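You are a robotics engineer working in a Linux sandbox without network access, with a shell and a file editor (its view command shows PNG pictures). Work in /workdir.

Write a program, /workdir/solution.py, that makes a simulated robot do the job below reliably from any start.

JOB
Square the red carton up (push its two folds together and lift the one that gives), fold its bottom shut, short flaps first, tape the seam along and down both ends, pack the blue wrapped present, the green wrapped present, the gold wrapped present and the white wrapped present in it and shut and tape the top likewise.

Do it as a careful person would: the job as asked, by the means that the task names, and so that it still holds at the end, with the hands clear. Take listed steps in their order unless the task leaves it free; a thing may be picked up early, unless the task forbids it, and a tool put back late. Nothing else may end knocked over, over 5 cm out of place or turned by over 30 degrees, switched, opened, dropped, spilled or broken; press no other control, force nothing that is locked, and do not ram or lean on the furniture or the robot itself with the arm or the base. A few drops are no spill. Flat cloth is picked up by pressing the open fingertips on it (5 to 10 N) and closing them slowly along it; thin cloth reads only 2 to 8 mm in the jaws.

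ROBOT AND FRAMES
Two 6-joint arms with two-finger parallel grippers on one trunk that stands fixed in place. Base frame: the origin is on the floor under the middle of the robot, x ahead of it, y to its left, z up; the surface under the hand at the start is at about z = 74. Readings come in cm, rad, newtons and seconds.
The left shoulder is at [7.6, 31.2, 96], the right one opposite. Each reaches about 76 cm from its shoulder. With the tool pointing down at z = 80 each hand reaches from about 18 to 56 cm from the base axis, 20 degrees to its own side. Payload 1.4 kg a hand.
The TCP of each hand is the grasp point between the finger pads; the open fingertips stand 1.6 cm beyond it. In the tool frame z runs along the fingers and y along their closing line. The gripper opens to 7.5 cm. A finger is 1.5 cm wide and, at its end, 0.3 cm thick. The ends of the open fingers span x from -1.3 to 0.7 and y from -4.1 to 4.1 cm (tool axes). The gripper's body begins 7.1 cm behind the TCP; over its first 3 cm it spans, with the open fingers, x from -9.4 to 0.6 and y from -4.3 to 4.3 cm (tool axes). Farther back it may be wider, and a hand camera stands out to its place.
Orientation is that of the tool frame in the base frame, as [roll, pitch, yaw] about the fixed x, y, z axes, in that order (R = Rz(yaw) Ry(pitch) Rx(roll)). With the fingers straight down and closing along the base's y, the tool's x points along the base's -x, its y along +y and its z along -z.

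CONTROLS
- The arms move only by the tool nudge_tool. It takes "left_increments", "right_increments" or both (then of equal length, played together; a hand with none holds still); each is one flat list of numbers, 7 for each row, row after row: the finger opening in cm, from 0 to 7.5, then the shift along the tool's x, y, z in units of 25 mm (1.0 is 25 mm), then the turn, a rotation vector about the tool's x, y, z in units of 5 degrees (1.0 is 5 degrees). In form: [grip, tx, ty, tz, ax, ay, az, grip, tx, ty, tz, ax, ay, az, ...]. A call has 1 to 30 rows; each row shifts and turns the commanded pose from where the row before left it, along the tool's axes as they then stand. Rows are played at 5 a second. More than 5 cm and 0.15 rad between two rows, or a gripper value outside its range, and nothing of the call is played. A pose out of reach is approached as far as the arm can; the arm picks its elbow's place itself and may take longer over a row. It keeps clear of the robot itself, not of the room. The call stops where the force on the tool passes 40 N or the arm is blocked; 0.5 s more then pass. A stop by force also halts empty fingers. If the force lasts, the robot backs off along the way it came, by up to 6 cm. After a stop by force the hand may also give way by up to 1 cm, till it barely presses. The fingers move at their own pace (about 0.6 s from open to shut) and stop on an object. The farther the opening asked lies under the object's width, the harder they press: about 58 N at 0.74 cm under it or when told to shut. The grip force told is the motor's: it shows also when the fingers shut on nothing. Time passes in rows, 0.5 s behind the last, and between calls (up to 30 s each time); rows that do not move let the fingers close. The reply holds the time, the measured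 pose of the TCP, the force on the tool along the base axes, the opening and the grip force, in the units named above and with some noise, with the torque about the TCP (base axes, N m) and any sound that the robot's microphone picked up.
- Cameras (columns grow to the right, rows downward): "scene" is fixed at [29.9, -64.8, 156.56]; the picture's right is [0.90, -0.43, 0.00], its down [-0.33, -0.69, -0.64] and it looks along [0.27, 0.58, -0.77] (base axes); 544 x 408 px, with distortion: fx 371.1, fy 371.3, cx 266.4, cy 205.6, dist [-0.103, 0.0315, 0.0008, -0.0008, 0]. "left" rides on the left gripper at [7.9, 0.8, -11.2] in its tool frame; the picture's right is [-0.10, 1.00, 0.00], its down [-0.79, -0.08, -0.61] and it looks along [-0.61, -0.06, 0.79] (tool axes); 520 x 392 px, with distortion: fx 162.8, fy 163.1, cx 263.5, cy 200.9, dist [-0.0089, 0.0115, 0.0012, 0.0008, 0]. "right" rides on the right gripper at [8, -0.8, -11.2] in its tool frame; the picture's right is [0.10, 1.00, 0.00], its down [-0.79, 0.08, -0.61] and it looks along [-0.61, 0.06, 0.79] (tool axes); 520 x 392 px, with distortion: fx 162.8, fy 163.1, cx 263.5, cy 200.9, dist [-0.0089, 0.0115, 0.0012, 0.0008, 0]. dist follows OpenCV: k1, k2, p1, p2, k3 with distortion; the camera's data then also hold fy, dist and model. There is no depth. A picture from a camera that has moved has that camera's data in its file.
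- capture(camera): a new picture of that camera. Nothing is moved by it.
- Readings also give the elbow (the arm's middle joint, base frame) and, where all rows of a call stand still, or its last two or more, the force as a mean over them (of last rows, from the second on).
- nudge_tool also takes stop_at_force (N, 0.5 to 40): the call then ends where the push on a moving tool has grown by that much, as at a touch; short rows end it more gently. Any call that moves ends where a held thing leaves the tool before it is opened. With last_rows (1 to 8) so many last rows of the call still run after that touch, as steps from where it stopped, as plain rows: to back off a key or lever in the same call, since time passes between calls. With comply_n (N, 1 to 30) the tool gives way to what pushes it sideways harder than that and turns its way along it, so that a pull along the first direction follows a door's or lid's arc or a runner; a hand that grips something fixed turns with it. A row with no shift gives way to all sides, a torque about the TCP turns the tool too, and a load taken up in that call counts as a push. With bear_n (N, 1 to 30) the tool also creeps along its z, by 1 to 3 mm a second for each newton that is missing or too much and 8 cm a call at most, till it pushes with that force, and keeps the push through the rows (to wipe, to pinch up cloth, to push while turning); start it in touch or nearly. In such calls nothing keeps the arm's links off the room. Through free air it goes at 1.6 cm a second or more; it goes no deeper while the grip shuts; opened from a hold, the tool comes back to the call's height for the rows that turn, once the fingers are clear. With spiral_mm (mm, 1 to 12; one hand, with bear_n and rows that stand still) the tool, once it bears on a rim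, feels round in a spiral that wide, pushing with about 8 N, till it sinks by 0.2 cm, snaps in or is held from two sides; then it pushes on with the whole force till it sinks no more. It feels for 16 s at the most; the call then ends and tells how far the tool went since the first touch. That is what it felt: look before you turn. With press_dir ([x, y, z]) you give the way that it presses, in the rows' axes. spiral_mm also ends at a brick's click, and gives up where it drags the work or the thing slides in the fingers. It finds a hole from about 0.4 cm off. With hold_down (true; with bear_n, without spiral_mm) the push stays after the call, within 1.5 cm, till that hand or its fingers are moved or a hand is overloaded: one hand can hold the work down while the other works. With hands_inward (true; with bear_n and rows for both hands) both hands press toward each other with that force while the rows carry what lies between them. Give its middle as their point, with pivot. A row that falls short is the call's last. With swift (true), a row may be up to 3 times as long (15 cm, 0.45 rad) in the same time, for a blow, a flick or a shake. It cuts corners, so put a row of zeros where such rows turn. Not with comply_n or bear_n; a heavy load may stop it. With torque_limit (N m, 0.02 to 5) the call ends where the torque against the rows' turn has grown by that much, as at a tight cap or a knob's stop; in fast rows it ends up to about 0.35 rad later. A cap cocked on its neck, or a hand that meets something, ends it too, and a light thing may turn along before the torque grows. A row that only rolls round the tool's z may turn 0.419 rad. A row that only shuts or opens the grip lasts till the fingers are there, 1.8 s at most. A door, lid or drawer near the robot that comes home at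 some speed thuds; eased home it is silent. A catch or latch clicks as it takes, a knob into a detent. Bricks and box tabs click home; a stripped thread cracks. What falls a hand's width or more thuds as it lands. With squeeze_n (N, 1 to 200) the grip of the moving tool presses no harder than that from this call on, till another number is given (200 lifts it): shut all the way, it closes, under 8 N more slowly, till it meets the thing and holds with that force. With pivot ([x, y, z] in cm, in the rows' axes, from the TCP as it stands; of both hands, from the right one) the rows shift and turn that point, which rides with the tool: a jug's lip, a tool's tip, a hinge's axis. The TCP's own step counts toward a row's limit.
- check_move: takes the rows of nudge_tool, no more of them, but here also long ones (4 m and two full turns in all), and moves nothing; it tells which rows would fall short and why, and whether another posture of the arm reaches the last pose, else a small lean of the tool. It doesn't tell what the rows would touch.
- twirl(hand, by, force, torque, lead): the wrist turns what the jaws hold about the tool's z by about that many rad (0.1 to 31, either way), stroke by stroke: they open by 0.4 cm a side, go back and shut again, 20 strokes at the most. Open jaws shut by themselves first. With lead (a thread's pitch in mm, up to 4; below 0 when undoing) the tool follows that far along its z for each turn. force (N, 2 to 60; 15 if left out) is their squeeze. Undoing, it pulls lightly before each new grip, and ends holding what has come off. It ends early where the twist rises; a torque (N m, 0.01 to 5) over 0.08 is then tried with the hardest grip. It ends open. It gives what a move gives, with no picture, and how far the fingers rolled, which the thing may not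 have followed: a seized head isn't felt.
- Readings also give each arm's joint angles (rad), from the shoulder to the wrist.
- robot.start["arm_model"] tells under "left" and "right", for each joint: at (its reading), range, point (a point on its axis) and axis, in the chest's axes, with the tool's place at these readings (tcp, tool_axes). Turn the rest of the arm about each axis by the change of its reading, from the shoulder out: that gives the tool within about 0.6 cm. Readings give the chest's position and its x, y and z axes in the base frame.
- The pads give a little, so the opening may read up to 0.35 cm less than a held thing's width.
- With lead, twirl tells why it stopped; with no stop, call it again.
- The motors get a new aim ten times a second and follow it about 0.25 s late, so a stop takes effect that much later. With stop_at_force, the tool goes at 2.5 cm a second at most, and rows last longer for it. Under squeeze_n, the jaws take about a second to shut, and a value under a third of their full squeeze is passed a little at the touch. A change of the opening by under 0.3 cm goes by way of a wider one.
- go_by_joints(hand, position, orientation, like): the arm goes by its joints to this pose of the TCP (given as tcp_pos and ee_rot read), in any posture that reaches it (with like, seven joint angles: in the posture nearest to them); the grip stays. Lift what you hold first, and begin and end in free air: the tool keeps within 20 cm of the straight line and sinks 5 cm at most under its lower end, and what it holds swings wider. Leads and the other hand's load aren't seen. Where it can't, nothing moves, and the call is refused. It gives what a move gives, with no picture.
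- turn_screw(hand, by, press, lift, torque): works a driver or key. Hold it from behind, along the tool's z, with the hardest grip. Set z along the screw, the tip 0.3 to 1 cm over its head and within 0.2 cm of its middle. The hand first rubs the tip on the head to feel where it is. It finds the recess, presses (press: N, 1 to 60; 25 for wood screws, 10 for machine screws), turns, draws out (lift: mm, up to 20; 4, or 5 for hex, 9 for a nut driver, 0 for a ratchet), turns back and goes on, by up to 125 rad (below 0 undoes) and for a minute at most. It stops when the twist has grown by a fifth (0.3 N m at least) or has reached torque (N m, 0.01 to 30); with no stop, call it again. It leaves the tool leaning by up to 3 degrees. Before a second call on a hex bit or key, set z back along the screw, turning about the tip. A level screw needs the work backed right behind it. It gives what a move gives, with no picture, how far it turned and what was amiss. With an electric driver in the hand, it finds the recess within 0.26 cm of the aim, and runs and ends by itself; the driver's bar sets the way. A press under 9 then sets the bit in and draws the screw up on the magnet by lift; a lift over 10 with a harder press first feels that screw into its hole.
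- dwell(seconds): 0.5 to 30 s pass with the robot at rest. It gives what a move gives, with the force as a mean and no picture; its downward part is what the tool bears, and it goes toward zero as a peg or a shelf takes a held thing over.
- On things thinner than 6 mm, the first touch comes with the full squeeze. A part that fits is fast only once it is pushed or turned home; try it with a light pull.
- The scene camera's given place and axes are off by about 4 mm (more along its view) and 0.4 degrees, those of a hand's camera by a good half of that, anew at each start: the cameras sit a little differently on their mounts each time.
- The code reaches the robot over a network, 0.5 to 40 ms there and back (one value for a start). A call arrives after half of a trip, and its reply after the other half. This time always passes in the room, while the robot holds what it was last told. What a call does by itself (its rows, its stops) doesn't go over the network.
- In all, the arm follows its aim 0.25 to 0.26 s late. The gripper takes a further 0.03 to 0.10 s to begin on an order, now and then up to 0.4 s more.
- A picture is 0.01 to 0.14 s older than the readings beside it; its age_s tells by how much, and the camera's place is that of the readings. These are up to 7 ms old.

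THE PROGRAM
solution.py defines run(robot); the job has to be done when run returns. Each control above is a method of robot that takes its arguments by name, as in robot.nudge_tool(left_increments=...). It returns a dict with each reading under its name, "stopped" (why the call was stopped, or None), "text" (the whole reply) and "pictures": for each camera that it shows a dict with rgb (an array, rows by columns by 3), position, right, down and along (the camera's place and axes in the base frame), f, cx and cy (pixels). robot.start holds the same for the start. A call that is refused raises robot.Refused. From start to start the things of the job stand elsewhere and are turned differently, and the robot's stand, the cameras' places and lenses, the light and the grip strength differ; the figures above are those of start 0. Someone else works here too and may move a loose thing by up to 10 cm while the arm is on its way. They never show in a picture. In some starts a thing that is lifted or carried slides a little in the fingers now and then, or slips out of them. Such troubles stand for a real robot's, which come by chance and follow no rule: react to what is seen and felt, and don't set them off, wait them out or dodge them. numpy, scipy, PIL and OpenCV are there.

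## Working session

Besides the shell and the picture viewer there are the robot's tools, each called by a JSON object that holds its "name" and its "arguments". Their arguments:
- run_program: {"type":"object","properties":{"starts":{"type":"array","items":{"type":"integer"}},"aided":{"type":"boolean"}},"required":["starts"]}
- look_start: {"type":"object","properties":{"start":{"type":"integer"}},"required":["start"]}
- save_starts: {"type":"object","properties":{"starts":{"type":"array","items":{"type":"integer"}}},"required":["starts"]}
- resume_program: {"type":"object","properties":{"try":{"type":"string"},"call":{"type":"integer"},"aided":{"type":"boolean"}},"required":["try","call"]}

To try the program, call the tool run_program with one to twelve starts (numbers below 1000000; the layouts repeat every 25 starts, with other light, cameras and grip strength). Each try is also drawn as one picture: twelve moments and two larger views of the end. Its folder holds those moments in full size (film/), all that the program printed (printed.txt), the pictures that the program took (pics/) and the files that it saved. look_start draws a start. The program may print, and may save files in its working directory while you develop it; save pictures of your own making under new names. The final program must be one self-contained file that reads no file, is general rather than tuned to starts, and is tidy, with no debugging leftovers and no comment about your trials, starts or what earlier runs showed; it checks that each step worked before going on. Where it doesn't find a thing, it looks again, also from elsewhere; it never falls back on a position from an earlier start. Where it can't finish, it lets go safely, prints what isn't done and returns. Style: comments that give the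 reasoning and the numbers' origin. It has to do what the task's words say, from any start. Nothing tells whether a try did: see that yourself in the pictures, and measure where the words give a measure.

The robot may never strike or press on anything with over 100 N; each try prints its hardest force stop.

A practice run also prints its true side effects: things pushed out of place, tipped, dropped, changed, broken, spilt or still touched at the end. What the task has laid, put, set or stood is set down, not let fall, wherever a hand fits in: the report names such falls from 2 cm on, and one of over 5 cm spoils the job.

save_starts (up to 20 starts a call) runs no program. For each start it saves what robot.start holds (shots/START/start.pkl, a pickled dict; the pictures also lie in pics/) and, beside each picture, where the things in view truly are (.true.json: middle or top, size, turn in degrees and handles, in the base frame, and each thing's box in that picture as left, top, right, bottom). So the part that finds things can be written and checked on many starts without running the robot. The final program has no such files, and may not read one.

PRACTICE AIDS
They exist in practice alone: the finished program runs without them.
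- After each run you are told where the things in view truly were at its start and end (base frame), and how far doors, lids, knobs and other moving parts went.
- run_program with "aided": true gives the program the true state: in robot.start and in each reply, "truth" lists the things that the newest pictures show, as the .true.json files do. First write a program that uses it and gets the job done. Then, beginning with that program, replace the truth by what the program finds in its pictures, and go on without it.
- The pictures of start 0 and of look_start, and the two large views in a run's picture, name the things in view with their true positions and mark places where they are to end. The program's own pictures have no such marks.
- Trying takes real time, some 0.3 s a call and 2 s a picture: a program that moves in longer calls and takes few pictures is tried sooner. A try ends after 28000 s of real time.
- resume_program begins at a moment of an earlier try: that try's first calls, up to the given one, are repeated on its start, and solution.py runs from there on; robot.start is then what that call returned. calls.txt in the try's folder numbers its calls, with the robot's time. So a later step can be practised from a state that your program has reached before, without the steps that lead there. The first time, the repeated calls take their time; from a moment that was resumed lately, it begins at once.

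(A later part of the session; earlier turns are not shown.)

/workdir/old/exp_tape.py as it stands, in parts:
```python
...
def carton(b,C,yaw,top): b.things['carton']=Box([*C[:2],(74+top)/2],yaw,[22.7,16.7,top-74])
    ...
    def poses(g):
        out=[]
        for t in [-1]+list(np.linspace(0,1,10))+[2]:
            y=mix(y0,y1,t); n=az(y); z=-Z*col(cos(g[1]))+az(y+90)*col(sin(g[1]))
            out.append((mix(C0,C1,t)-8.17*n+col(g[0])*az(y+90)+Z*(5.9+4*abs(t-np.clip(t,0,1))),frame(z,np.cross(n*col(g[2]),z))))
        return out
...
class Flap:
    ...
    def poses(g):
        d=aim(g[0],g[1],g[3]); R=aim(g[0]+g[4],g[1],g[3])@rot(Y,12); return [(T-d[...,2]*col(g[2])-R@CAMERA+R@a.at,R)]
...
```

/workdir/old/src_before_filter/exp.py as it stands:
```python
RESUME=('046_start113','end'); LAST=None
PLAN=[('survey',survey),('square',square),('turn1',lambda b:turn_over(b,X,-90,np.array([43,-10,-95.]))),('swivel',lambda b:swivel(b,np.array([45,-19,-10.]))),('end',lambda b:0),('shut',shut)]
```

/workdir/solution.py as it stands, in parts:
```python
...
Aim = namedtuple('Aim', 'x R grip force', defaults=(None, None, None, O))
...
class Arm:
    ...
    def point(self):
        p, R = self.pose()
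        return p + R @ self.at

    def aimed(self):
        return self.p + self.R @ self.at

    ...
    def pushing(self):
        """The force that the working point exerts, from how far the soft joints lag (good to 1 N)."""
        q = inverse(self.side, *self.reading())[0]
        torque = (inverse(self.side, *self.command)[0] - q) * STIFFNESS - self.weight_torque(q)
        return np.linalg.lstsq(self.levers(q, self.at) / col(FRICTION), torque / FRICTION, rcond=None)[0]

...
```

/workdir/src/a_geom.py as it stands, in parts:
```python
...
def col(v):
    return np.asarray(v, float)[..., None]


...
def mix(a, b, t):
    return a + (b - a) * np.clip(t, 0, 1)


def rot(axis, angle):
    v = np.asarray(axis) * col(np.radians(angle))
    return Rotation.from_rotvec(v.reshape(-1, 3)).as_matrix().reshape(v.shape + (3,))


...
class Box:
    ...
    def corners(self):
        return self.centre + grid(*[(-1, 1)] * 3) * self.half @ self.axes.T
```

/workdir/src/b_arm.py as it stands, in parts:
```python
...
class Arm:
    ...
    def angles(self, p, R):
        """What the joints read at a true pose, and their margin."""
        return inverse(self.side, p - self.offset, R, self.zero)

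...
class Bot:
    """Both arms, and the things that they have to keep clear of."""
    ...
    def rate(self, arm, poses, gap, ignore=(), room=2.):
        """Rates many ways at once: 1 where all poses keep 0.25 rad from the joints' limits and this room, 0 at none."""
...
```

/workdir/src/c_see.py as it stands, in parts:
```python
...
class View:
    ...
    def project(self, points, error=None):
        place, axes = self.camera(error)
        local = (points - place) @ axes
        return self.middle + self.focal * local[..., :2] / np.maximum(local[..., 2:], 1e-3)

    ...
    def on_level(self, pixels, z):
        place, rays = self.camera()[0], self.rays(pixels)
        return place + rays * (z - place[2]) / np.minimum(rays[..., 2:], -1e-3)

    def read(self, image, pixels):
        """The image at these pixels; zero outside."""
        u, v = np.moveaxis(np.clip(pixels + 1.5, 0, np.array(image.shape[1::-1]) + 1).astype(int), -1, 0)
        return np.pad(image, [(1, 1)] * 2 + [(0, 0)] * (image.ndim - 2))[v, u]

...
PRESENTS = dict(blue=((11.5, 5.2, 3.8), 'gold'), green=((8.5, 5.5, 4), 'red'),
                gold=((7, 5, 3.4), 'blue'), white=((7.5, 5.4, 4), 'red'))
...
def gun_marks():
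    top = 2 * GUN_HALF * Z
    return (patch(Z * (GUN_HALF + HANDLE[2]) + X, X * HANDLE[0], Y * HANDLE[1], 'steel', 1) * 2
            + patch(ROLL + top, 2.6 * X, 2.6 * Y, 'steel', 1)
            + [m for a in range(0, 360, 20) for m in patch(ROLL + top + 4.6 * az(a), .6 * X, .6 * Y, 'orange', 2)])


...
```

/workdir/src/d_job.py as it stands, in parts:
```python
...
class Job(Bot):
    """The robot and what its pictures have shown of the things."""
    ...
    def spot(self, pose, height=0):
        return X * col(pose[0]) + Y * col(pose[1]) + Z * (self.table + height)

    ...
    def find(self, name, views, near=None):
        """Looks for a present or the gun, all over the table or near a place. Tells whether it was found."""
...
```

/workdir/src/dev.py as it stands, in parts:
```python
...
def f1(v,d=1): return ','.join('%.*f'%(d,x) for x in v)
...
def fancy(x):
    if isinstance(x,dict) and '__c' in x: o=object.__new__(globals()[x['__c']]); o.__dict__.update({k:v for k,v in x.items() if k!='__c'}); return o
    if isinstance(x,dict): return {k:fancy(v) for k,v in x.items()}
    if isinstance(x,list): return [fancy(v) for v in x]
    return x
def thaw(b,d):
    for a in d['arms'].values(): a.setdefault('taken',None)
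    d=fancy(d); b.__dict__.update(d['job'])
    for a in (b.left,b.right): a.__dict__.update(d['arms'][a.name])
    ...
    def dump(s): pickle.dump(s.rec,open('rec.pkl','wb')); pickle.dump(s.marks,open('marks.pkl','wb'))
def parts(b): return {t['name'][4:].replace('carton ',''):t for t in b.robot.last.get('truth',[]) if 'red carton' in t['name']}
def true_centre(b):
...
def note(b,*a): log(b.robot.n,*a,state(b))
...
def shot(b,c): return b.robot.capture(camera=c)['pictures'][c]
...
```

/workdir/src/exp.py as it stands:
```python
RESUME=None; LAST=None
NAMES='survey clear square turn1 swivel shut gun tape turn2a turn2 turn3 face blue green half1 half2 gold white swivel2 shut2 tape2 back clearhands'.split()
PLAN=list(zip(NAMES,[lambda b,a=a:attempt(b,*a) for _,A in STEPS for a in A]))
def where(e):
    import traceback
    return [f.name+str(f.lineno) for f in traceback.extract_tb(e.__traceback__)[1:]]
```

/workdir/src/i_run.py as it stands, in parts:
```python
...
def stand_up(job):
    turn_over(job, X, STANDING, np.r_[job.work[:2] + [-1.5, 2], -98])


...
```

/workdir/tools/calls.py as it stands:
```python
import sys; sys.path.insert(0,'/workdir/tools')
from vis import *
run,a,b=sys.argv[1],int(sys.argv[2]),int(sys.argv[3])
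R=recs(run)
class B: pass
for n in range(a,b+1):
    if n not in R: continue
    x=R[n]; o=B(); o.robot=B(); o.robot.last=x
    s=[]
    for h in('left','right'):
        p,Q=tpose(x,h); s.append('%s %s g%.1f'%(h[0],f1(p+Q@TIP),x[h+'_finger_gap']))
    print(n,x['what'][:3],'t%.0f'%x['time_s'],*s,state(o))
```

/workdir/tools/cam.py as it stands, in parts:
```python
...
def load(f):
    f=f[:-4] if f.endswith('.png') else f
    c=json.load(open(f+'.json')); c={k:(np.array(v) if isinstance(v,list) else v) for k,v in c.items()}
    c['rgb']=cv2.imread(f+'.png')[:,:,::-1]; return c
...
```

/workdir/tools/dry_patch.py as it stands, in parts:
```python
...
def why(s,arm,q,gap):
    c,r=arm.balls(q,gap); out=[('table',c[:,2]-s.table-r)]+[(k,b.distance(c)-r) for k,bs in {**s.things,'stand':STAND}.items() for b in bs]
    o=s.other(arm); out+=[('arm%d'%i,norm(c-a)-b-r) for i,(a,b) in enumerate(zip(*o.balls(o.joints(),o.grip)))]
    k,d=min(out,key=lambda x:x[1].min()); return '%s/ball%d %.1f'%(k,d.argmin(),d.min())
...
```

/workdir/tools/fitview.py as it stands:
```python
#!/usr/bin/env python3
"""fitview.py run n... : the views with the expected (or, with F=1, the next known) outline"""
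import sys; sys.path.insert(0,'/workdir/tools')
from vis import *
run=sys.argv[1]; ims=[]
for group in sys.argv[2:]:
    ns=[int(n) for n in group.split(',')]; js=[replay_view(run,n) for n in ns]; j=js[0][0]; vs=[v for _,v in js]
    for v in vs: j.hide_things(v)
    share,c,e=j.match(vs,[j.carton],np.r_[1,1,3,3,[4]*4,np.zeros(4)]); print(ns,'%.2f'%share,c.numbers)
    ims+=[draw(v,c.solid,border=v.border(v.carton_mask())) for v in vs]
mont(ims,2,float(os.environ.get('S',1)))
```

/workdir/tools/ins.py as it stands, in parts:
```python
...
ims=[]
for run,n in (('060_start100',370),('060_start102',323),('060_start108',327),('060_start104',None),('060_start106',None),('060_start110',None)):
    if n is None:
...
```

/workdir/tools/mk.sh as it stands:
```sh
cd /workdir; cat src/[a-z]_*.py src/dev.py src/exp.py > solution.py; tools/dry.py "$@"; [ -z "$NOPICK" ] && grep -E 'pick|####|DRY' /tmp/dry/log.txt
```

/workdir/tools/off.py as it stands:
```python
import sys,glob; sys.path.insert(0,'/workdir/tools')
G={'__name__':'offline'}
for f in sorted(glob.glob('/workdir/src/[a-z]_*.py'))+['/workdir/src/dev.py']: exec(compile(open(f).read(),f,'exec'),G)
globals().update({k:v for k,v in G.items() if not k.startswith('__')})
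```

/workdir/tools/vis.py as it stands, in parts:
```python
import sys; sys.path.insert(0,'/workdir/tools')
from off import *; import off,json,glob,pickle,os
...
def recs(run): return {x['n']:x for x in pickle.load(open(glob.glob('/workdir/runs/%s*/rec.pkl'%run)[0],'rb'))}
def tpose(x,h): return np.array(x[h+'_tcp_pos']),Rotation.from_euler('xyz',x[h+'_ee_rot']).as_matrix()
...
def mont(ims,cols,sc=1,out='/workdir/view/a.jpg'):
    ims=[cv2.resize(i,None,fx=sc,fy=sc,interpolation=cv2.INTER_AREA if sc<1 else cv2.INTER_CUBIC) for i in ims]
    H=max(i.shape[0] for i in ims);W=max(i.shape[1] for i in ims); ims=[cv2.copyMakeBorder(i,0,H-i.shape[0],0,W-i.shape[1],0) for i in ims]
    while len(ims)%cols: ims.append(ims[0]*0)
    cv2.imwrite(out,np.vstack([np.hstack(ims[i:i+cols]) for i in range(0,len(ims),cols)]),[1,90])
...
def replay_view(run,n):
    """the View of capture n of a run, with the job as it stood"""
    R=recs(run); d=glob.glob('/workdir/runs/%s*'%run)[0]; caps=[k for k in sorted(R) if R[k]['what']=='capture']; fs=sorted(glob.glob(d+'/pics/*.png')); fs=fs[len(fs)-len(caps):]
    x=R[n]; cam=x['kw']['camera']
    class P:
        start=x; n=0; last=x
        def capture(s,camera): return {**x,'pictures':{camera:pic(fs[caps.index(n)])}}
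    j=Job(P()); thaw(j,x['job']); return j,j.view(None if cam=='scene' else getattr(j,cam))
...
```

View /workdir/view/a.jpg

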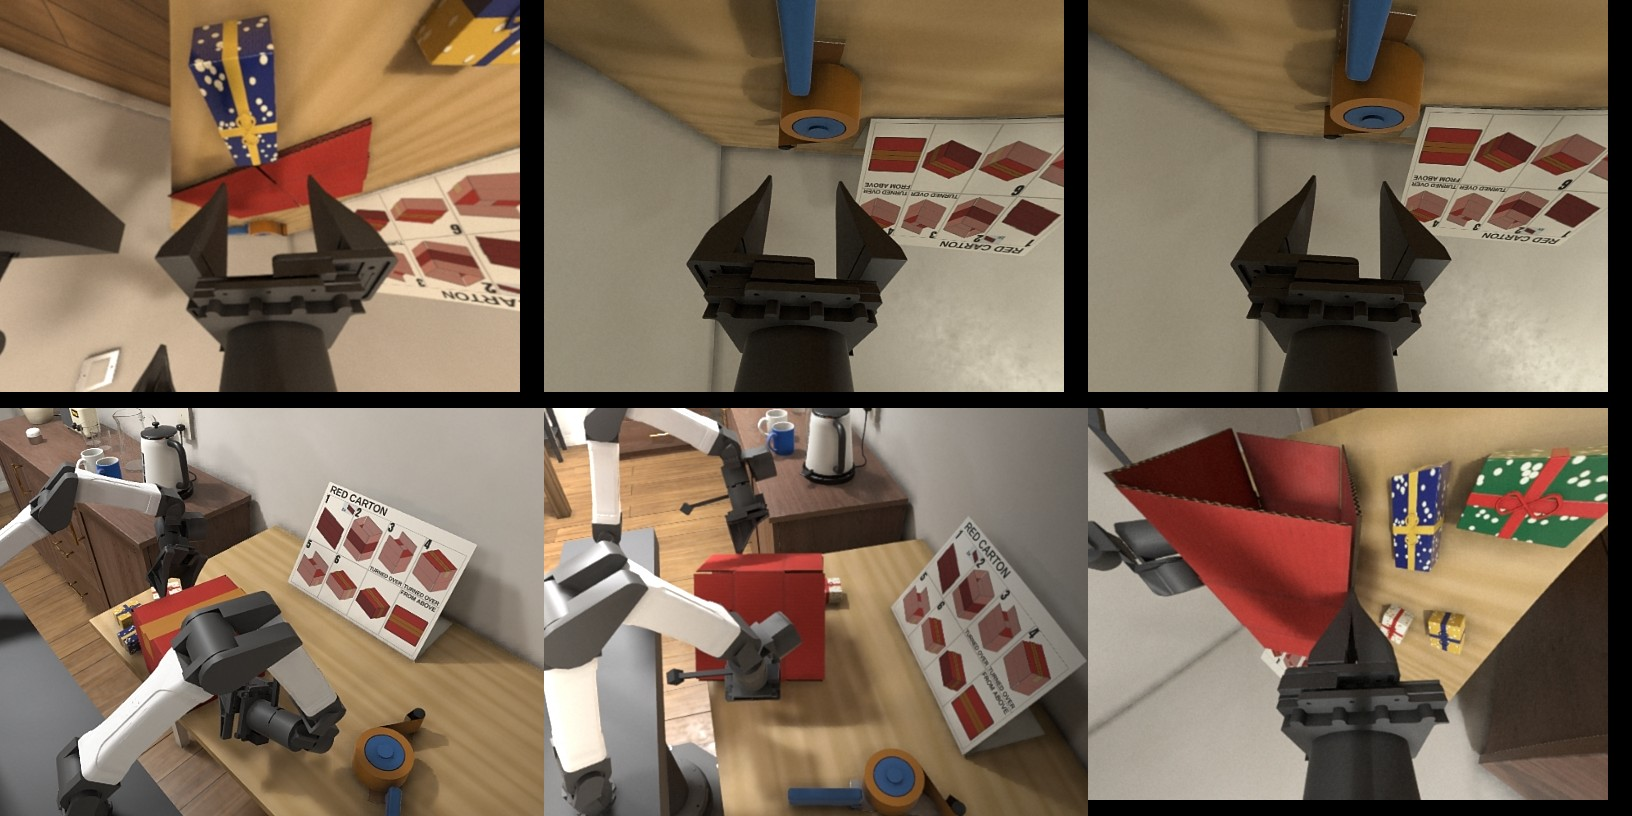

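```bash
cd /workdir && python3 - <<'EOF'
import sys; sys.path.insert(0,'/workdir/tools')
from vis import *
R=recs('060_start103')
for n in (8,143,144,145,146,147,148,155):
    if n in R: print(n,R[n]['what'],R[n]['right_tcp_pos'],[(t['handles'],t['yaw']) for t in R[n].get('truth',[]) if 'gun' in t['name']])
R=recs('060_start106')
for n in (320,321,322): print(n,[(t['centre'],t['tilt']) for t in R[n]['truth'] if t['name']=='red carton'], R[n]['text'][-150:].replace('\n',' '))
R=recs('060_start105')
for n in (38,86): print([l for l in R[n]['text'].split('\n') if 'reach' in l])
EOF
sed -n '/^== turn1/,$p' runs/060_start105/log.txt | cut -c1-170 | head -5; tools/mk.sh 060_start105:turn1 | cut -c1-250;  grep -n -E 'see|RETRY|==' runs/060_start111/log.txt | sed -n '/== swivel/,$p' | cut -c1-150 | awk -F' q' '{split($2,a," "); if(a[1]<0.62||$0~/RETRY|==/) print}' | head -40
```

```text
8 capture [40.06, -49.24, 101.16] [([[52.9, -67.8, 76.9]], 0.0)]
143 capture [37.09, -20.17, 98.79] []
144 capture [37.09, -20.17, 98.79] []
145 nudge_tool [56.56, -66.58, 88.45] [([[52.9, -67.8, 76.9]], 0.0)]
146 capture [56.56, -66.58, 88.45] [([[52.9, -67.8, 76.9]], 0.0)]
147 nudge_tool [58.21, -67.99, 88.27] [([[52.9, -67.8, 76.9]], 0.0)]
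148 capture [58.21, -67.99, 88.27] [([[52.9, -67.8, 76.9]], 0.0)]
155 capture [31.45, -37.82, 107.26] []
320 [([43.2, -3.2, 87.1], 90)] llow a turn about the tool's z of: [0.524, -3.665] chest position: [-0.0, -0.0, 95.98] chest axes: [[1.0, 0.0, 0.0], [0.0, 1.0, 0.0], [0.0, 0.0, 1.0]]
321 [([44.2, -3.5, 90.4], 90)] urn about the tool's z of: [0.524, -3.665] chest position: [-0.01, -0.0, 95.98] chest axes: [[1.0, 0.0, 0.0001], [0.0, 1.0, 0.0], [-0.0001, 0.0, 1.0]]
322 [([43.2, -3.3, 87.1], 90)] llow a turn about the tool's z of: [0.698, -3.316] chest position: [-0.0, -0.0, 95.98] chest axes: [[1.0, 0.0, 0.0], [0.0, 1.0, 0.0], [0.0, 0.0, 1.0]]
['left hand out of reach, approached as far as the arm can: row 29 (row 29: the arm would meet the other arm; short by 2.0 cm and 0.017 rad)']
["right hand out of reach, approached as far as the arm can: row 4 (row 4: the arm can't take that pose from this posture; short by 1.0 cm and 0.0 rad)"]
== turn1 140 t256
   pick turn_over left -0.36 [70.  6.  6.  1.]
140 RETRY no room or reach for the left hand ['stand_up1974', 'turn_over1304', 'choose2132', 'choose424'] T 45.6,-13.0,82.3/-89 r91 
148 see 45.8,-13.0,82.3/-89 r91 f0,0,0,0 q0.81 l 0.2,0.0,0.3,-1.1,-0.4,-0.9 r 0.5,-0.4,-0.0,0.3,-1.1,-0.1 T 45.6,-13.0,82.3/-89 r91  
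   pick turn_over left -0.46 [70.  6.  6.  1.]
060_start105:turn1   line 1974 turn_over(job, X, STANDING, np.r_[job.work[:2] + [-1.5, 2], -98])
  line 1304 ways[arm] = job.choose(arm, options, lambda *way: [clamp(arm, t, *way, back) for t, back in (
  line 2132 sc=s.rate(arm,poses(*options.T),gap,ignore,room); k=np.argmax(sc-cost); log('   pick',sys._getframe(1+(os.getcwd()=='/tmp/dry')).f_code.co_n
  line 424 raise Trouble('no room or reach for the %s hand' % arm.name)
 Trouble('no room or reach for the left hand')
####  060_start105:turn1
DRY why [m0.34 table/ball18 -0.7] [m0.41 table/ball18 -0.7] [m0.41 green/ball18 0.3] [m0.33 green/ball18 1.5] [m0.24 room/ball18 3.6] [m0.16 room/ball18 4.8] [m0.10 room/ball16 4.8] [m0.10 room/ball16 3.0] [m0.03 room/ball18 1.7]
   pick turn_over left -0.36 [70.  6.  6.  1.]
47:== swivel 148 t252
49:153 see 39.7,-10.2,87.0/-89 r83 f0,0,0,0 q0.53 r -0.7,-0.9,0.1,2.9,5.0,-1.0 T 40.7,-11.2,87.1/-91 r82  
50:161 see 42.6,-9.8,87.0/-37 r84 f0,0,0,0 q0.46 r -0.3,-0.4,-1.1,1.9,3.6,-0.5 T 40.5,-11.8,87.1/146 r93  
51:161 RETRY the carton is not as expected ['face_work1978', 'swivel1354', 'look901'] T 40.5,-11.8,87.1/146 r93 
55:173 see 40.1,-11.1,87.0/-32 r92 f0,0,0,0 q0.46 r -0.8,-0.6,-0.7,1.5,4.0,-1.4 T 40.5,-11.8,87.1/146 r93  
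56:173 RETRY the carton is not as expected ['face_work1978', 'swivel1346', 'look901'] T 40.5,-11.8,87.1/146 r93 
59:185 see 40.3,-10.5,87.0/-33 r93 f0,0,0,0 q0.49 r -0.7,-0.3,-0.7,2.1,3.7,-1.3 T 40.5,-11.8,87.1/146 r93  
60:185 RETRY the carton is not as expected ['face_work1978', 'swivel1346', 'look901'] T 40.5,-11.8,87.1/146 r93 
63:197 see 40.0,-10.6,87.0/-33 r93 f0,0,0,0 q0.52 r -0.8,-0.3,-0.7,1.9,3.9,-1.3 T 40.5,-11.8,87.1/146 r93  
64:205 see 41.8,-12.4,87.0/-33 r92 f0,0,0,0 q0.53 r -0.8,-0.3,-0.7,1.9,3.8,-1.2 T 42.2,-13.2,87.1/146 r92  
65:== shut 205 t336
92:225 see 41.3,-12.1,87.1/-33 r89 f0,80,0,79 q0.61 l 0.7,0.7,-1.5,2.8,1.5,2.2 r -1.0,-0.7,-0.5,2.6,4.7,-1.0 T 41.9,-12.6,87.1/148 r88 lb79 rb82 
119:== gun 257 t474
124:== tape 269 t493
128:281 see 41.4,-12.9,87.0/-34 r89 f52,85,55,84 q0.51 l 0.2,0.9,-1.3,3.4,0.9,1.5 T 41.9,-12.8,87.1/146 r90 bb53 fb53 lb87 rb87 2s
195:349 see 41.3,-12.4,87.0/-36 r92 f90,90,90,90 q0.60 l -0.0,1.1,-0.9,3.5,1.4,1.3 r -0.9,0.7,-0.3,5.1,1.6,-1.4 T 41.9,-12.6,87.1/144 r92 bb90 fb90 rb
198:== turn2a 349 t612
203:== turn2 361 t635
208:== turn3 375 t667
213:== face 388 t696
215:392 see 41.6,-11.0,79.2/-5 r93 f0,0,0,0 q0.41 r -1.1,-0.3,-0.0,2.7,4.1,-2.3 T 42.0,-12.0,79.2/-4 r92 bb90 lb90 rb90 
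216:392 RETRY the carton is not as expected ['face_packing1988', 'swivel1346', 'look901'] T 42.0,-12.0,79.2/-4 r92 bb90 lb90 rb90
219:404 see 41.0,-10.4,79.2/-6 r87 f0,0,0,0 q0.44 r -1.0,-0.2,-0.1,2.9,3.9,-2.3 T 42.0,-12.0,79.2/-4 r92 bb90 lb90 rb90 
220:404 RETRY the carton is not as expected ['face_packing1988', 'swivel1346', 'look901'] T 42.0,-12.0,79.2/-4 r92 bb90 lb90 rb90
223:416 see 41.6,-10.3,79.2/-6 r92 f0,0,0,0 q0.36 r -1.1,-0.2,-0.1,3.0,4.2,-2.3 T 42.0,-12.0,79.2/-4 r92 bb90 lb90 rb90 
224:416 RETRY the carton is not as expected ['face_packing1988', 'swivel1346', 'look901'] T 42.0,-12.0,79.2/-4 r92 bb90 lb90 rb90
227:428 see 41.7,-10.3,79.2/-6 r91 f0,0,0,0 q0.40 r -1.0,-0.2,-0.0,3.0,4.0,-2.3 T 42.0,-12.0,79.2/-4 r92 bb90 lb90 rb90 
228:428 RETRY the carton is not as expected ['face_packing1988', 'swivel1346', 'look901'] T 42.0,-12.0,79.2/-4 r92 bb90 lb90 rb90
```

```bash
cd /workdir && grep -E 'see' runs/060_start111/log.txt | cut -c1-150 | awk 'NR<=14'; S=.9 tools/fitview.py 060_start111 391,392 160,161
```

```text
5 see 42.8,-21.1,74.6/-87 r2 f0,0,0,0 q0.89 l -0.2,1.1,-0.8,3.2,1.4,1.4 r -0.8,1.2,-0.0,4.7,1.5,-1.4 T 43.3,-21.1,74.7/-87 r2  
8 see 42.8,-21.1,74.6/-87 r2 f0,0,0,0 q0.78 r -0.7,1.2,-0.2,4.8,0.4,-1.7 T 43.3,-21.1,74.7/-87 r2  
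11 see 42.8,-21.1,74.6/-87 r2 f0,0,0,0 q0.85 l -0.0,1.1,-1.1,3.4,1.1,1.4 T 43.3,-21.1,74.7/-87 r2  
14 see 42.8,-21.0,74.6/-87 r2 f0,0,0,0 q0.86 l -0.5,0.7,-1.1,2.5,2.3,1.2 T 43.3,-21.1,74.7/-87 r2  
27 see 42.9,-21.2,74.7/-87 r2 f0,0,0,0 q0.87 l -0.1,0.9,-0.9,3.2,1.3,1.3 r -0.8,1.1,-0.2,4.9,1.4,-1.3 T 43.3,-21.1,74.7/-87 r2  
90 see 42.2,-21.2,74.7/-83 r2 f0,0,0,0 q0.81 l 0.1,1.3,-1.4,3.6,0.7,1.6 r -1.0,0.5,-0.7,4.4,2.2,-0.3 T 42.9,-21.5,74.7/-83 r2  
98 see 42.1,-21.9,74.7/-84 r2 f0,0,0,0 q0.86 l 0.2,1.3,-1.3,3.7,0.5,1.6 r -1.0,0.4,-0.7,4.4,2.2,-0.1 T 42.7,-22.1,74.7/-84 r2  
106 see 41.9,-22.4,74.7/-86 r2 f0,0,0,0 q0.83 l 0.2,1.3,-1.4,3.6,0.7,1.5 r -1.0,0.5,-0.7,4.5,2.1,-0.0 T 42.6,-22.7,74.7/-86 r2  
111 see 41.8,-22.2,74.7/-86 r2 f0,0,0,0 q0.84 l -0.3,0.8,-1.7,3.3,1.7,1.0 r -0.3,0.5,1.0,5.2,1.3,-4.0 T 42.6,-22.7,74.7/-86 r2  
128 see 40.1,-8.5,80.0/-81 r135 f0,0,0,0 q0.76 l -0.4,0.7,-1.4,2.8,2.5,0.9 T 40.9,-8.9,80.0/- r135  
135 see 40.9,-13.8,82.3/-81 r93 f0,0,0,0 q0.82 l 0.0,1.1,-0.8,3.5,1.5,1.2 r -0.8,0.8,-0.3,5.3,1.4,-1.0 T 41.5,-13.8,82.3/-81 r92  
140 see 40.8,-13.5,82.3/-81 r93 f0,0,0,0 q0.86 l 0.3,0.8,-1.5,2.5,2.2,2.2 r 0.5,-0.9,1.5,4.7,2.5,-3.9 T 41.5,-13.8,82.3/-81 r92  
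148 see 40.1,-10.8,87.0/-91 r83 f0,0,0,0 q0.78 l -0.7,0.3,-0.9,2.8,2.9,-1.1 r 1.1,-0.9,1.2,3.6,2.9,-5.0 T 40.7,-11.2,87.1/-91 r82  
153 see 39.7,-10.2,87.0/-89 r83 f0,0,0,0 q0.53 r -0.7,-0.9,0.1,2.9,5.0,-1.0 T 40.7,-11.2,87.1/-91 r82  
[391, 392] 0.52 [ 41.07 -10.85  -4.57  90.02  -0.8   -1.71   5.41   0.    90.    90.    90.    90.  ]
[160, 161] 0.46 [ 40.47 -11.19 -30.78  83.53  -3.18   0.14  -0.53   0.     0.     0.     0.     0.  ]
```

View /workdir/view/a.jpg

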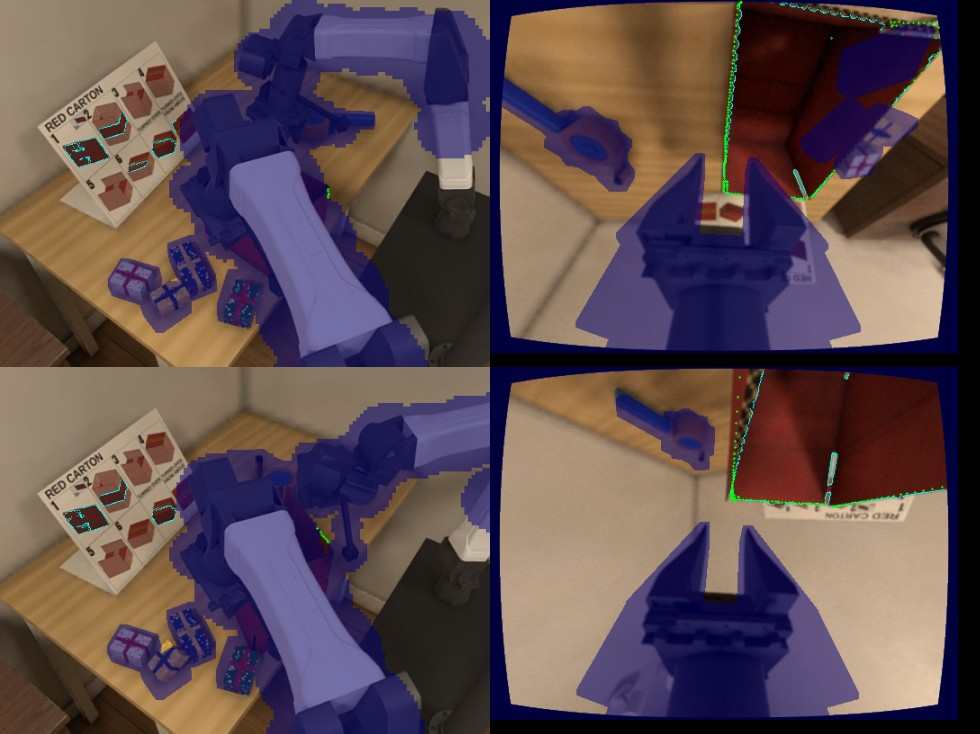

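```bash
cd /workdir && for s in 0 1 2 3 4 5 6 7 8; do echo -n "10$s: "; grep -A3 '^== turn1' runs/060_start10$s/log.txt | grep -E 'pick|see' | cut -c1-60 | tr -s ' ' | tr '\n' ';'; echo; done; cat tools/off.py | head -20; cat > tools/t1.py <<'EOF'
import sys; sys.path.insert(0,'/workdir/tools')
from vis import *
ims=[]
for n in (8,146,148):
    j,v=replay_view('060_start103',n)
    ok=j.find('gun',[v],[52.9,-67.8,0]); print(n,ok,j.places['gun'],v.error)
    im=v.rgb[:,:,::-1].astype(np.uint8).copy(); m=np.array(gun_marks())
    for pose,c in ((j.places['gun'],(0,255,0)),([52.9,-67.8,0],(0,0,255))):
        for p in v.project(m[:,:3]@rot(Z,pose[2]).T+j.spot(pose)): cv2.circle(im,(int(p[0]),int(p[1])),0,c)
    ims.append(im[:260,130:400])
mont(ims,3,2)
EOF
python3 tools/t1.py
```

```text
100:  pick turn_over left 0.88 [30. 30. 18. 1.]; pick turn_over right 0.82 [20. 30. 30. -1.];117 see 46.6,-11.4,82.3/-96 r94 f0,0,0,0 q0.81 l -0.2,0.3,0.;
101:  pick turn_over left 0.99 [30. 24. 18. 1.]; pick turn_over right 0.72 [20. 30. 24. -1.];87 see 46.7,-16.0,82.3/-95 r93 f0,0,0,0 q0.81 l -0.5,0.2,0.7;
102:  pick turn_over left 0.78 [30. 18. 30. 1.]; pick turn_over right 0.63 [20. 30. 24. -1.];84 see 43.0,-15.9,82.3/-102 r93 f0,0,0,0 q0.74 l 0.1,0.6,-1.;
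103:  pick turn_over left 0.39 [30. 36. 30. 1.]; pick turn_over right 0.39 [20. 30. 30. -1.];71 see 40.8,-16.1,82.3/-87 r93 f0,0,0,0 q0.83 l 1.0,0.6,-2.7;
104:  pick turn_over left 0.89 [30. 30. 24. 1.]; pick turn_over right 0.93 [20. 24. 30. -1.];79 see 47.0,-11.4,82.3/-101 r92 f0,0,0,0 q0.82 l -0.3,0.3,-0;
105:  pick turn_over left -0.36 [70. 6. 6. 1.];148 see 45.8,-13.0,82.3/-89 r91 f0,0,0,0 q0.81 l 0.2,0.0,0.3;
106:  pick turn_over left 1.00 [30. 30. 24. 1.]; pick turn_over right 0.91 [20. 30. 30. -1.];132 see 47.5,-13.6,82.3/-98 r92 f0,0,0,0 q0.77 l -0.2,0.6,-1;
107:  pick turn_over left 0.62 [40. 24. 18. 1.]; pick turn_over right 0.66 [20. 36. 30. -1.];71 see 37.4,-13.5,82.3/-94 r93 f0,0,0,0 q0.81 l 0.3,1.0,-2.1;
108:  pick turn_over left 1.00 [30. 24. 18. 1.]; pick turn_over right 0.81 [20. 30. 30. -1.];88 see 46.0,-14.4,82.3/-101 r92 f0,0,0,0 q0.85 l 0.1,0.6,-1.;
import sys,glob; sys.path.insert(0,'/workdir/tools')
G={'__name__':'offline'}
for f in sorted(glob.glob('/workdir/src/[a-z]_*.py'))+['/workdir/src/dev.py']: exec(compile(open(f).read(),f,'exec'),G)
globals().update({k:v for k,v in G.items() if not k.startswith('__')})
8 True [ 52.25 -67.23  -0.8 ] [ 0.17 -0.27  0.25  0.03 -0.89 -1.46]
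146 True [ 53.82 -68.45   2.45] [-0.08 -0.19  0.47 -0.17 -0.93 -0.87]
148 True [ 53.82 -68.22   1.9 ] [-0.1  -0.18  0.48 -0.11 -0.86 -0.79]
```

View /workdir/view/a.jpg

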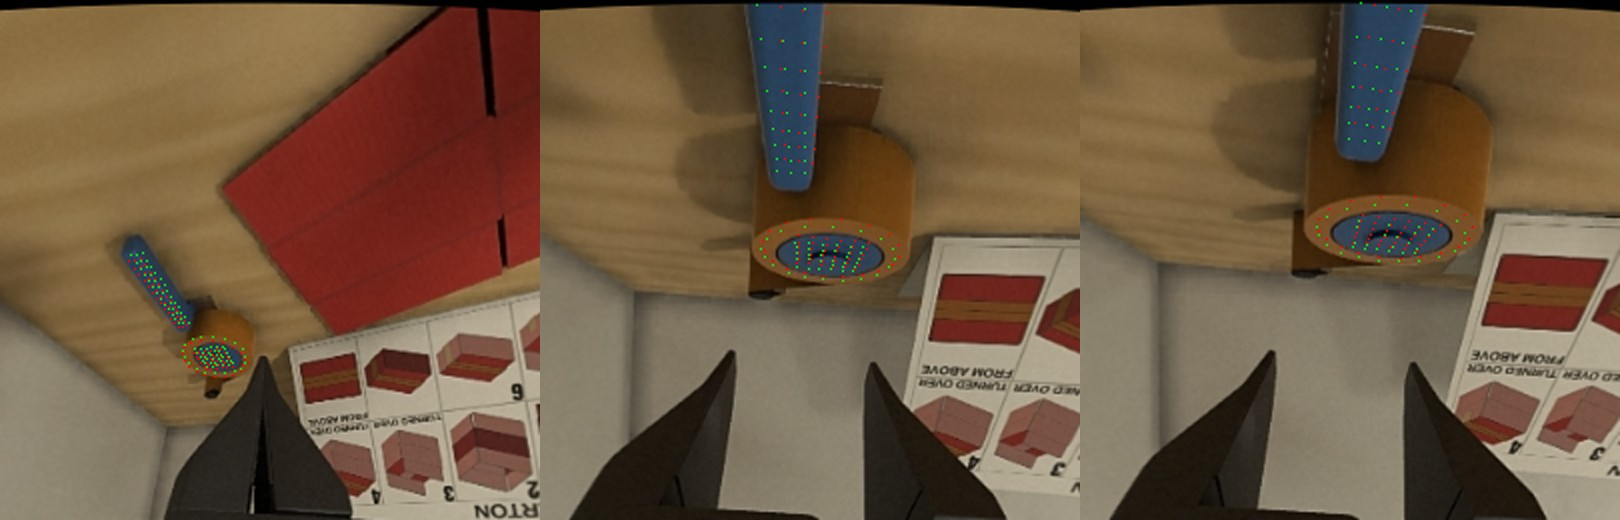

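```bash
cd /workdir && cat > tools/t2.py <<'EOF'
import sys,pickle; sys.path.insert(0,'/workdir/tools')
from vis import *
exec(open('/workdir/tools/dry_patch.py').read().split('def route')[0],off.G); why=off.G['why']
n,d,st=pickle.load(open('/workdir/runs/060_start105/marks.pkl','rb'))['turn1']
class P: start=st; n=0; last=st
j=Job(P()); thaw(j,d); print({k:f1(v) for k,v in j.places.items()},j.work,j.side,j.front,j.carton.numbers[:4])
def choose(s,arm,options,poses,gap,ignore=(),cost=0,room=2.):
    for ig in (ignore,(*ignore,*PRESENTS),(*ignore,*PRESENTS,'room')):
        sc=s.rate(arm,poses(*options.T),gap,ig,room); k=np.argmax(sc-cost); print(ig,sc[k],options[k])
        T=s.things; s.things={a:b for a,b in T.items() if a not in ignore}
        print(*['[m%.2f %s]'%(m,why(s,arm,q,gap)) for q,m in [arm.angles(x-R@arm.at,R) for x,R,*_ in poses(*options[k])]]); s.things=T
    sys.exit()
Bot.choose=choose
stand_up(j)
EOF
python3 tools/t2.py; grep -m3 -B3 -A1 '!! 38' runs/060_start105/log.txt | cut -c1-150; python3 tools/calls.py 060_start105 36 39
```

```text
{'leaflet': '77.9,-35.4,0.6', 'gun': '51.1,-67.7,-2.8', 'blue': '53.0,7.5,45.0', 'green': '41.3,8.3,-7.3', 'gold': '33.5,1.5,30.0', 'white': '62.8,6.3,168.3'} [ 41.5 -16.  -35. ] 14.28 29.491380830616336 [ 45.86 -13.09 -88.89  90.92]
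('carton', 'arm') -0.36254220641882523 [70.  6.  6.  1.]
[m0.34 table/ball18 -0.7] [m0.41 table/ball18 -0.7] [m0.41 green/ball18 0.3] [m0.33 green/ball18 1.5] [m0.24 room/ball18 3.6] [m0.16 room/ball18 4.8] [m0.10 room/ball16 4.8] [m0.10 room/ball16 3.0] [m0.03 room/ball18 1.7]
('carton', 'arm', 'blue', 'green', 'gold', 'white') -0.36254220641882523 [70.  6.  6.  1.]
[m0.34 table/ball18 -0.7] [m0.41 table/ball18 -0.7] [m0.41 green/ball18 0.3] [m0.33 green/ball18 1.5] [m0.24 room/ball18 3.6] [m0.16 room/ball18 4.8] [m0.10 room/ball16 4.8] [m0.10 room/ball16 3.0] [m0.03 room/ball18 1.7]
('carton', 'arm', 'blue', 'green', 'gold', 'white', 'room') 1.0 [30. 30. 18.  1.]
[m0.26 room/ball18 -1.9] [m0.30 room/ball18 1.1] [m0.37 room/ball18 1.1] [m0.81 room/ball18 3.2] [m0.62 room/ball18 4.7] [m0.42 room/ball18 4.5] [m0.27 room/ball18 3.2] [m0.27 room/ball18 2.5] [m0.26 room/ball18 -1.0]
31 took gold gap 4.99 52.7,-2.9,88.8 T 52.3,-2.9,75.7/-93 t0 T -/- r2 
   pick place gold 0.78 0.60 [33.49  1.5  30.  ]
== square 37 t60
   !! 38 ['left hand out of reach, approached as far as the arm can: row 29 (row 29: the arm would meet the other arm; sh']
   !! 39 ['left hand out of reach, approached as far as the arm can: row 1 (row 1: the arm would meet the other arm; shor']
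36 nud t59 l 27.0,42.0,103.7 g0.0 r 33.0,1.0,75.4 g7.5 T -/- r2 
37 nud t60 l 27.0,42.0,103.7 g0.0 r 32.9,0.9,81.6 g7.5 T -/- r2 
38 nud t71 l 45.7,-11.4,83.7 g0.0 r 32.2,-0.2,81.1 g7.5 T -/- r2 
39 nud t72 l 45.6,-11.4,83.8 g0.0 r 32.2,-0.2,81.1 g7.5 T -/- r2 
```

```bash
cd /workdir && ls shots | tr '\n' ' '; cat > tools/t3.py <<'EOF'
import sys,pickle; sys.path.insert(0,'/workdir/tools')
from vis import *
ims=[]
for s in (105,101,109,103,107,100):
    R=recs('060_start%d'%s); print(s,{t['name']:(t['centre'],t.get('foot_top_z')) for n in (3,4,5,10,11) if n in R for t in R[n].get('truth',[]) if 'red carton' not in t['name'] and 'present' not in t['name'] and 'gun' not in t['name']})
    j,v=replay_view('060_start%d'%s,3); j2=pickle.load(open('/workdir/runs/060_start%d/marks.pkl'%s,'rb'))['clear'][1]['job']; print('  side',j2['side'],'front',j2['front'])
    im=v.rgb[:,:,::-1].astype(np.uint8).copy()
    b=fancy(j2['things']['room'])[0]; C=b.corners(); C=C[C[:,2]>80]
    for a,c in ((0,1),(0,2),(1,3),(2,3)):
        for p in v.project(mix(C[a],C[c],col(np.linspace(0,1,60)))): cv2.circle(im,(int(p[0]),int(p[1])),1,(0,255,0))
    ims.append(im)
mont(ims,3,1)
EOF
python3 tools/t3.py | cut -c1-400
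```

```text
0 1 10 11 12 13 14 15 16 17 18 19 2 20 21 22 23 24 25 26 27 28 29 3 30 31 32 33 34 35 36 37 38 39 4 5 6 7 8 9 105 {}
  side 14.28 front 29.491380830616336
101 {}
  side 23.9 front 25.490235647867927
109 {}
  side 33.7 front 25.62973570884118
103 {}
  side 14.15 front 29.07379780181428
107 {'carton leaflet': ([68.0, -20.0, 87.3], [74.0, 100.5])}
  side 24.650000000000002 front 19.76132007793791
100 {}
  side 29.6 front 30.107870276547814
```

View /workdir/view/a.jpg

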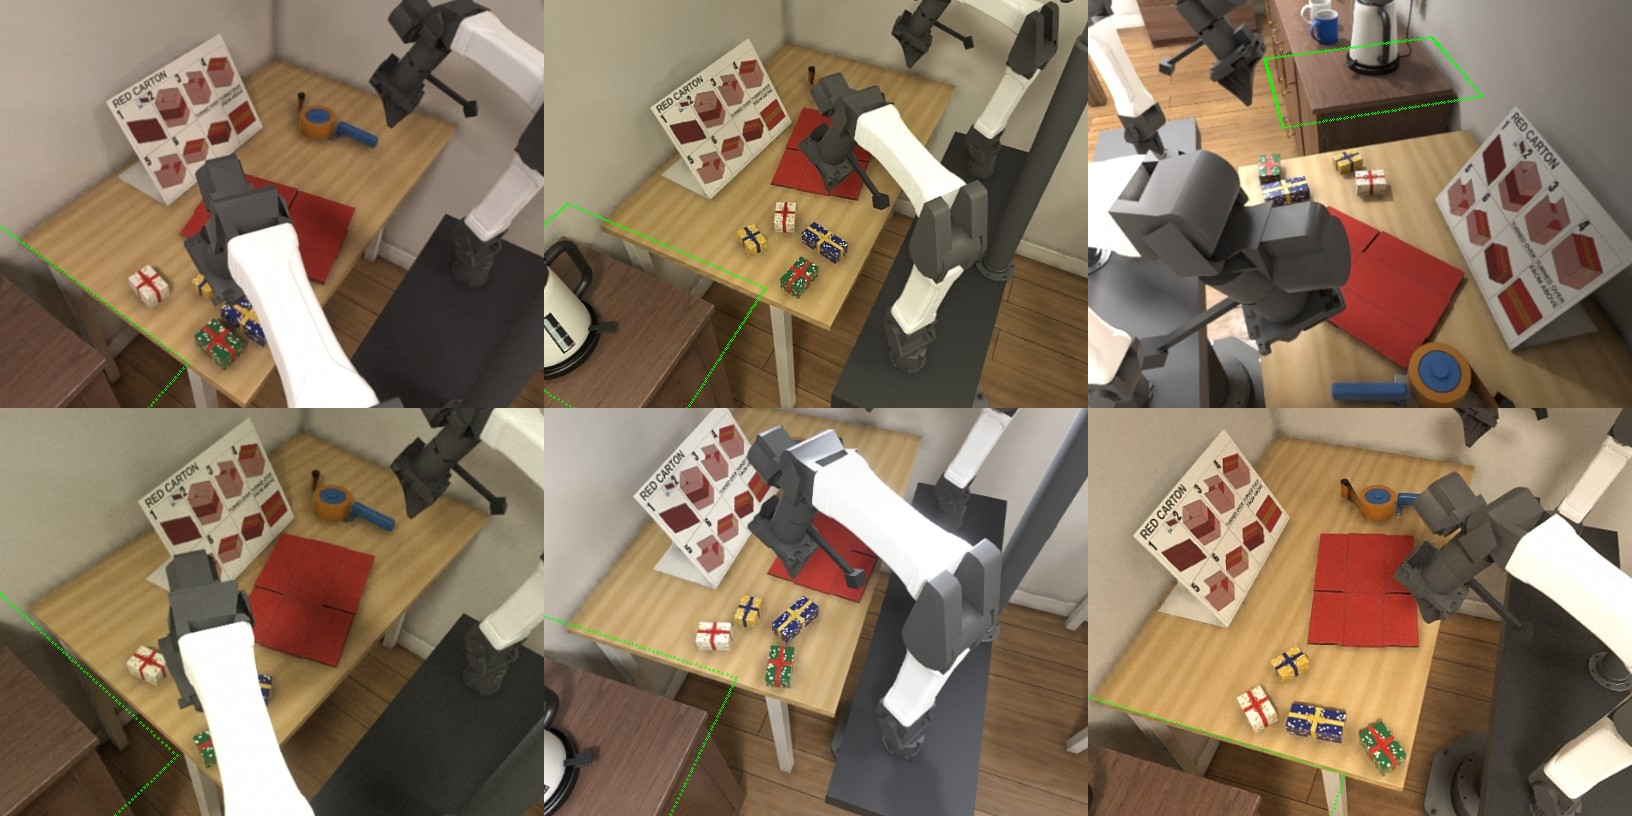

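```bash
cd /workdir && cat > tools/t3.py <<'EOF'
import sys,pickle; sys.path.insert(0,'/workdir/tools')
from vis import *
for s,px in ((105,(104,352)),(101,(169,307)),(109,(224,108)),(103,(108,348)),(107,(146,310))):
    j,v=replay_view('060_start%d'%s,3); j2=pickle.load(open('/workdir/runs/060_start%d/marks.pkl'%s,'rb'))['clear'][1]['job']
    print(s,[f1(v.on_level(np.array([px],float),z)[0]-[j2['front'],j2['side'],0]) for z in (70,74,78,82,86,90)])
EOF
python3 tools/t3.py | cut -c1-400
```

```text
105 ['32.3,7.4,70.0', '29.9,8.3,74.0', '27.6,9.3,78.0', '25.2,10.2,82.0', '22.8,11.1,86.0', '20.4,12.0,90.0']
101 ['28.7,6.6,70.0', '26.8,8.4,74.0', '24.9,10.2,78.0', '23.0,12.0,82.0', '21.1,13.8,86.0', '19.3,15.7,90.0']
109 ['26.9,29.8,70.0', '26.0,23.8,74.0', '25.0,17.8,78.0', '24.1,11.8,82.0', '23.2,5.9,86.0', '22.3,-0.1,90.0']
103 ['27.5,9.4,70.0', '25.2,9.9,74.0', '23.0,10.4,78.0', '20.8,11.0,82.0', '18.6,11.5,86.0', '16.3,12.0,90.0']
107 ['30.4,10.2,70.0', '28.8,11.3,74.0', '27.2,12.4,78.0', '25.6,13.5,82.0', '24.0,14.5,86.0', '22.4,15.6,90.0']
```

```bash
cd /workdir && cat > tools/t3.py <<'EOF'
import sys,pickle; sys.path.insert(0,'/workdir/tools')
from vis import *
for s,ns in ((107,(159,160,161,162,163,170,180,201,202,203,204,227,228,229,230)),(101,(176,177,178,179,206,210,219,230))):
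    R=recs('060_start%d'%s)
    for k in ns:
        x=R[k]; g=[t for t in x.get('truth',[]) if t['name']=='blue tape gun']
        if g: g=g[0]; p,Q=tpose(x,'right'); print(s,k,f1((np.array(g['handles'][0])-p)@Q),f1((np.array(g['centre'])-p)@Q),g['tilt'],x['right_finger_gap'],x['right_gripper_force'])
EOF
python3 tools/t3.py | cut -c1-400; grep -c . runs/060_start107/calls.txt; cat runs/060_start107/printed.txt | head
```

```text
107 159 -4.7,-0.3,-1.4 4.3,-2.2,1.3 0 5.98 0.2
107 160 -4.7,-0.4,-1.4 4.2,-2.3,1.3 0 2.2 58.8
107 161 -4.6,-0.4,-1.2 3.6,-2.5,2.9 9 2.17 58.9
107 162 -4.1,0.1,-1.9 4.3,-2.1,1.9 99 2.17 59.4
107 163 -4.4,0.3,-1.6 4.0,-2.0,2.2 99 2.17 59.0
107 170 -4.5,0.3,-1.6 4.0,-2.0,2.2 99 2.17 59.6
107 180 -4.5,0.1,-1.7 3.9,-2.2,2.1 99 2.17 58.8
107 201 -4.8,-0.7,-1.1 4.1,-2.6,1.6 0 5.98 0.1
107 202 -4.8,-0.4,-1.1 4.2,-2.4,1.7 0 2.17 59.0
107 203 -4.9,-0.3,-1.0 4.0,-2.3,1.8 1 2.17 59.3
107 204 -4.4,0.1,-1.6 4.5,-2.0,0.9 83 2.17 58.5
107 227 -5.1,-0.6,-1.1 3.8,-2.5,1.7 0 5.98 0.0
107 228 -5.0,-0.4,-1.2 3.8,-2.4,1.6 0 2.17 59.1
107 229 -5.2,-0.4,-1.0 3.7,-2.3,1.8 0 2.17 58.6
107 230 -4.6,0.1,-1.7 4.2,-2.0,1.0 83 2.17 59.0
101 176 -4.3,-0.9,-0.7 4.6,-3.3,1.6 0 5.97 0.1
101 177 -4.3,-0.6,-0.8 4.6,-3.2,1.5 0 2.19 56.6
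101 178 -4.5,-0.6,-0.7 4.4,-3.0,1.7 0 2.19 57.0
101 179 -4.5,-0.0,-1.2 4.4,-2.3,1.2 88 2.19 56.9
101 206 -4.5,0.2,-1.2 4.5,-2.1,1.2 90 2.19 57.3
101 210 -4.3,0.1,-1.2 4.6,-2.4,1.2 88 2.19 57.3
101 219 -4.0,0.6,-1.1 4.7,-2.5,1.1 88 2.22 57.0
101 230 -4.2,0.9,-1.1 4.5,-2.0,1.3 91 2.19 56.6
261
```

```bash
cd /workdir && cp src/exp.py /tmp/exp_base.py && cat >> src/exp.py <<'EOF'
RESUME=('060_start109','square'); LAST='square'
_move=Bot.move
def move(s,aims,step=3.,**o):
    if sys._getframe(1).f_code.co_name=='raise_fold' and list(aims)==[s.left] and s.right.grip==3:
        a=s.left; x0=a.aimed(); x1=aims[a][0].x
        for t in (0,.15,.3,.5,1):
            _move(s,{a:[Aim(mix(x0,x1,t))]},step); note(s,'exp',f1(a.point()),f1(a.pushing()),f1(s.right.pushing())); shot(s,'left')
        raise SystemExit
    return _move(s,aims,step,**o)
Bot.move=move
EOF
cat src/[a-z]_*.py src/dev.py src/exp.py > solution.py; sed -i 's/raise SystemExit/s.robot.dump(); raise KeyError/' solution.py
```

```text
(no output)
```

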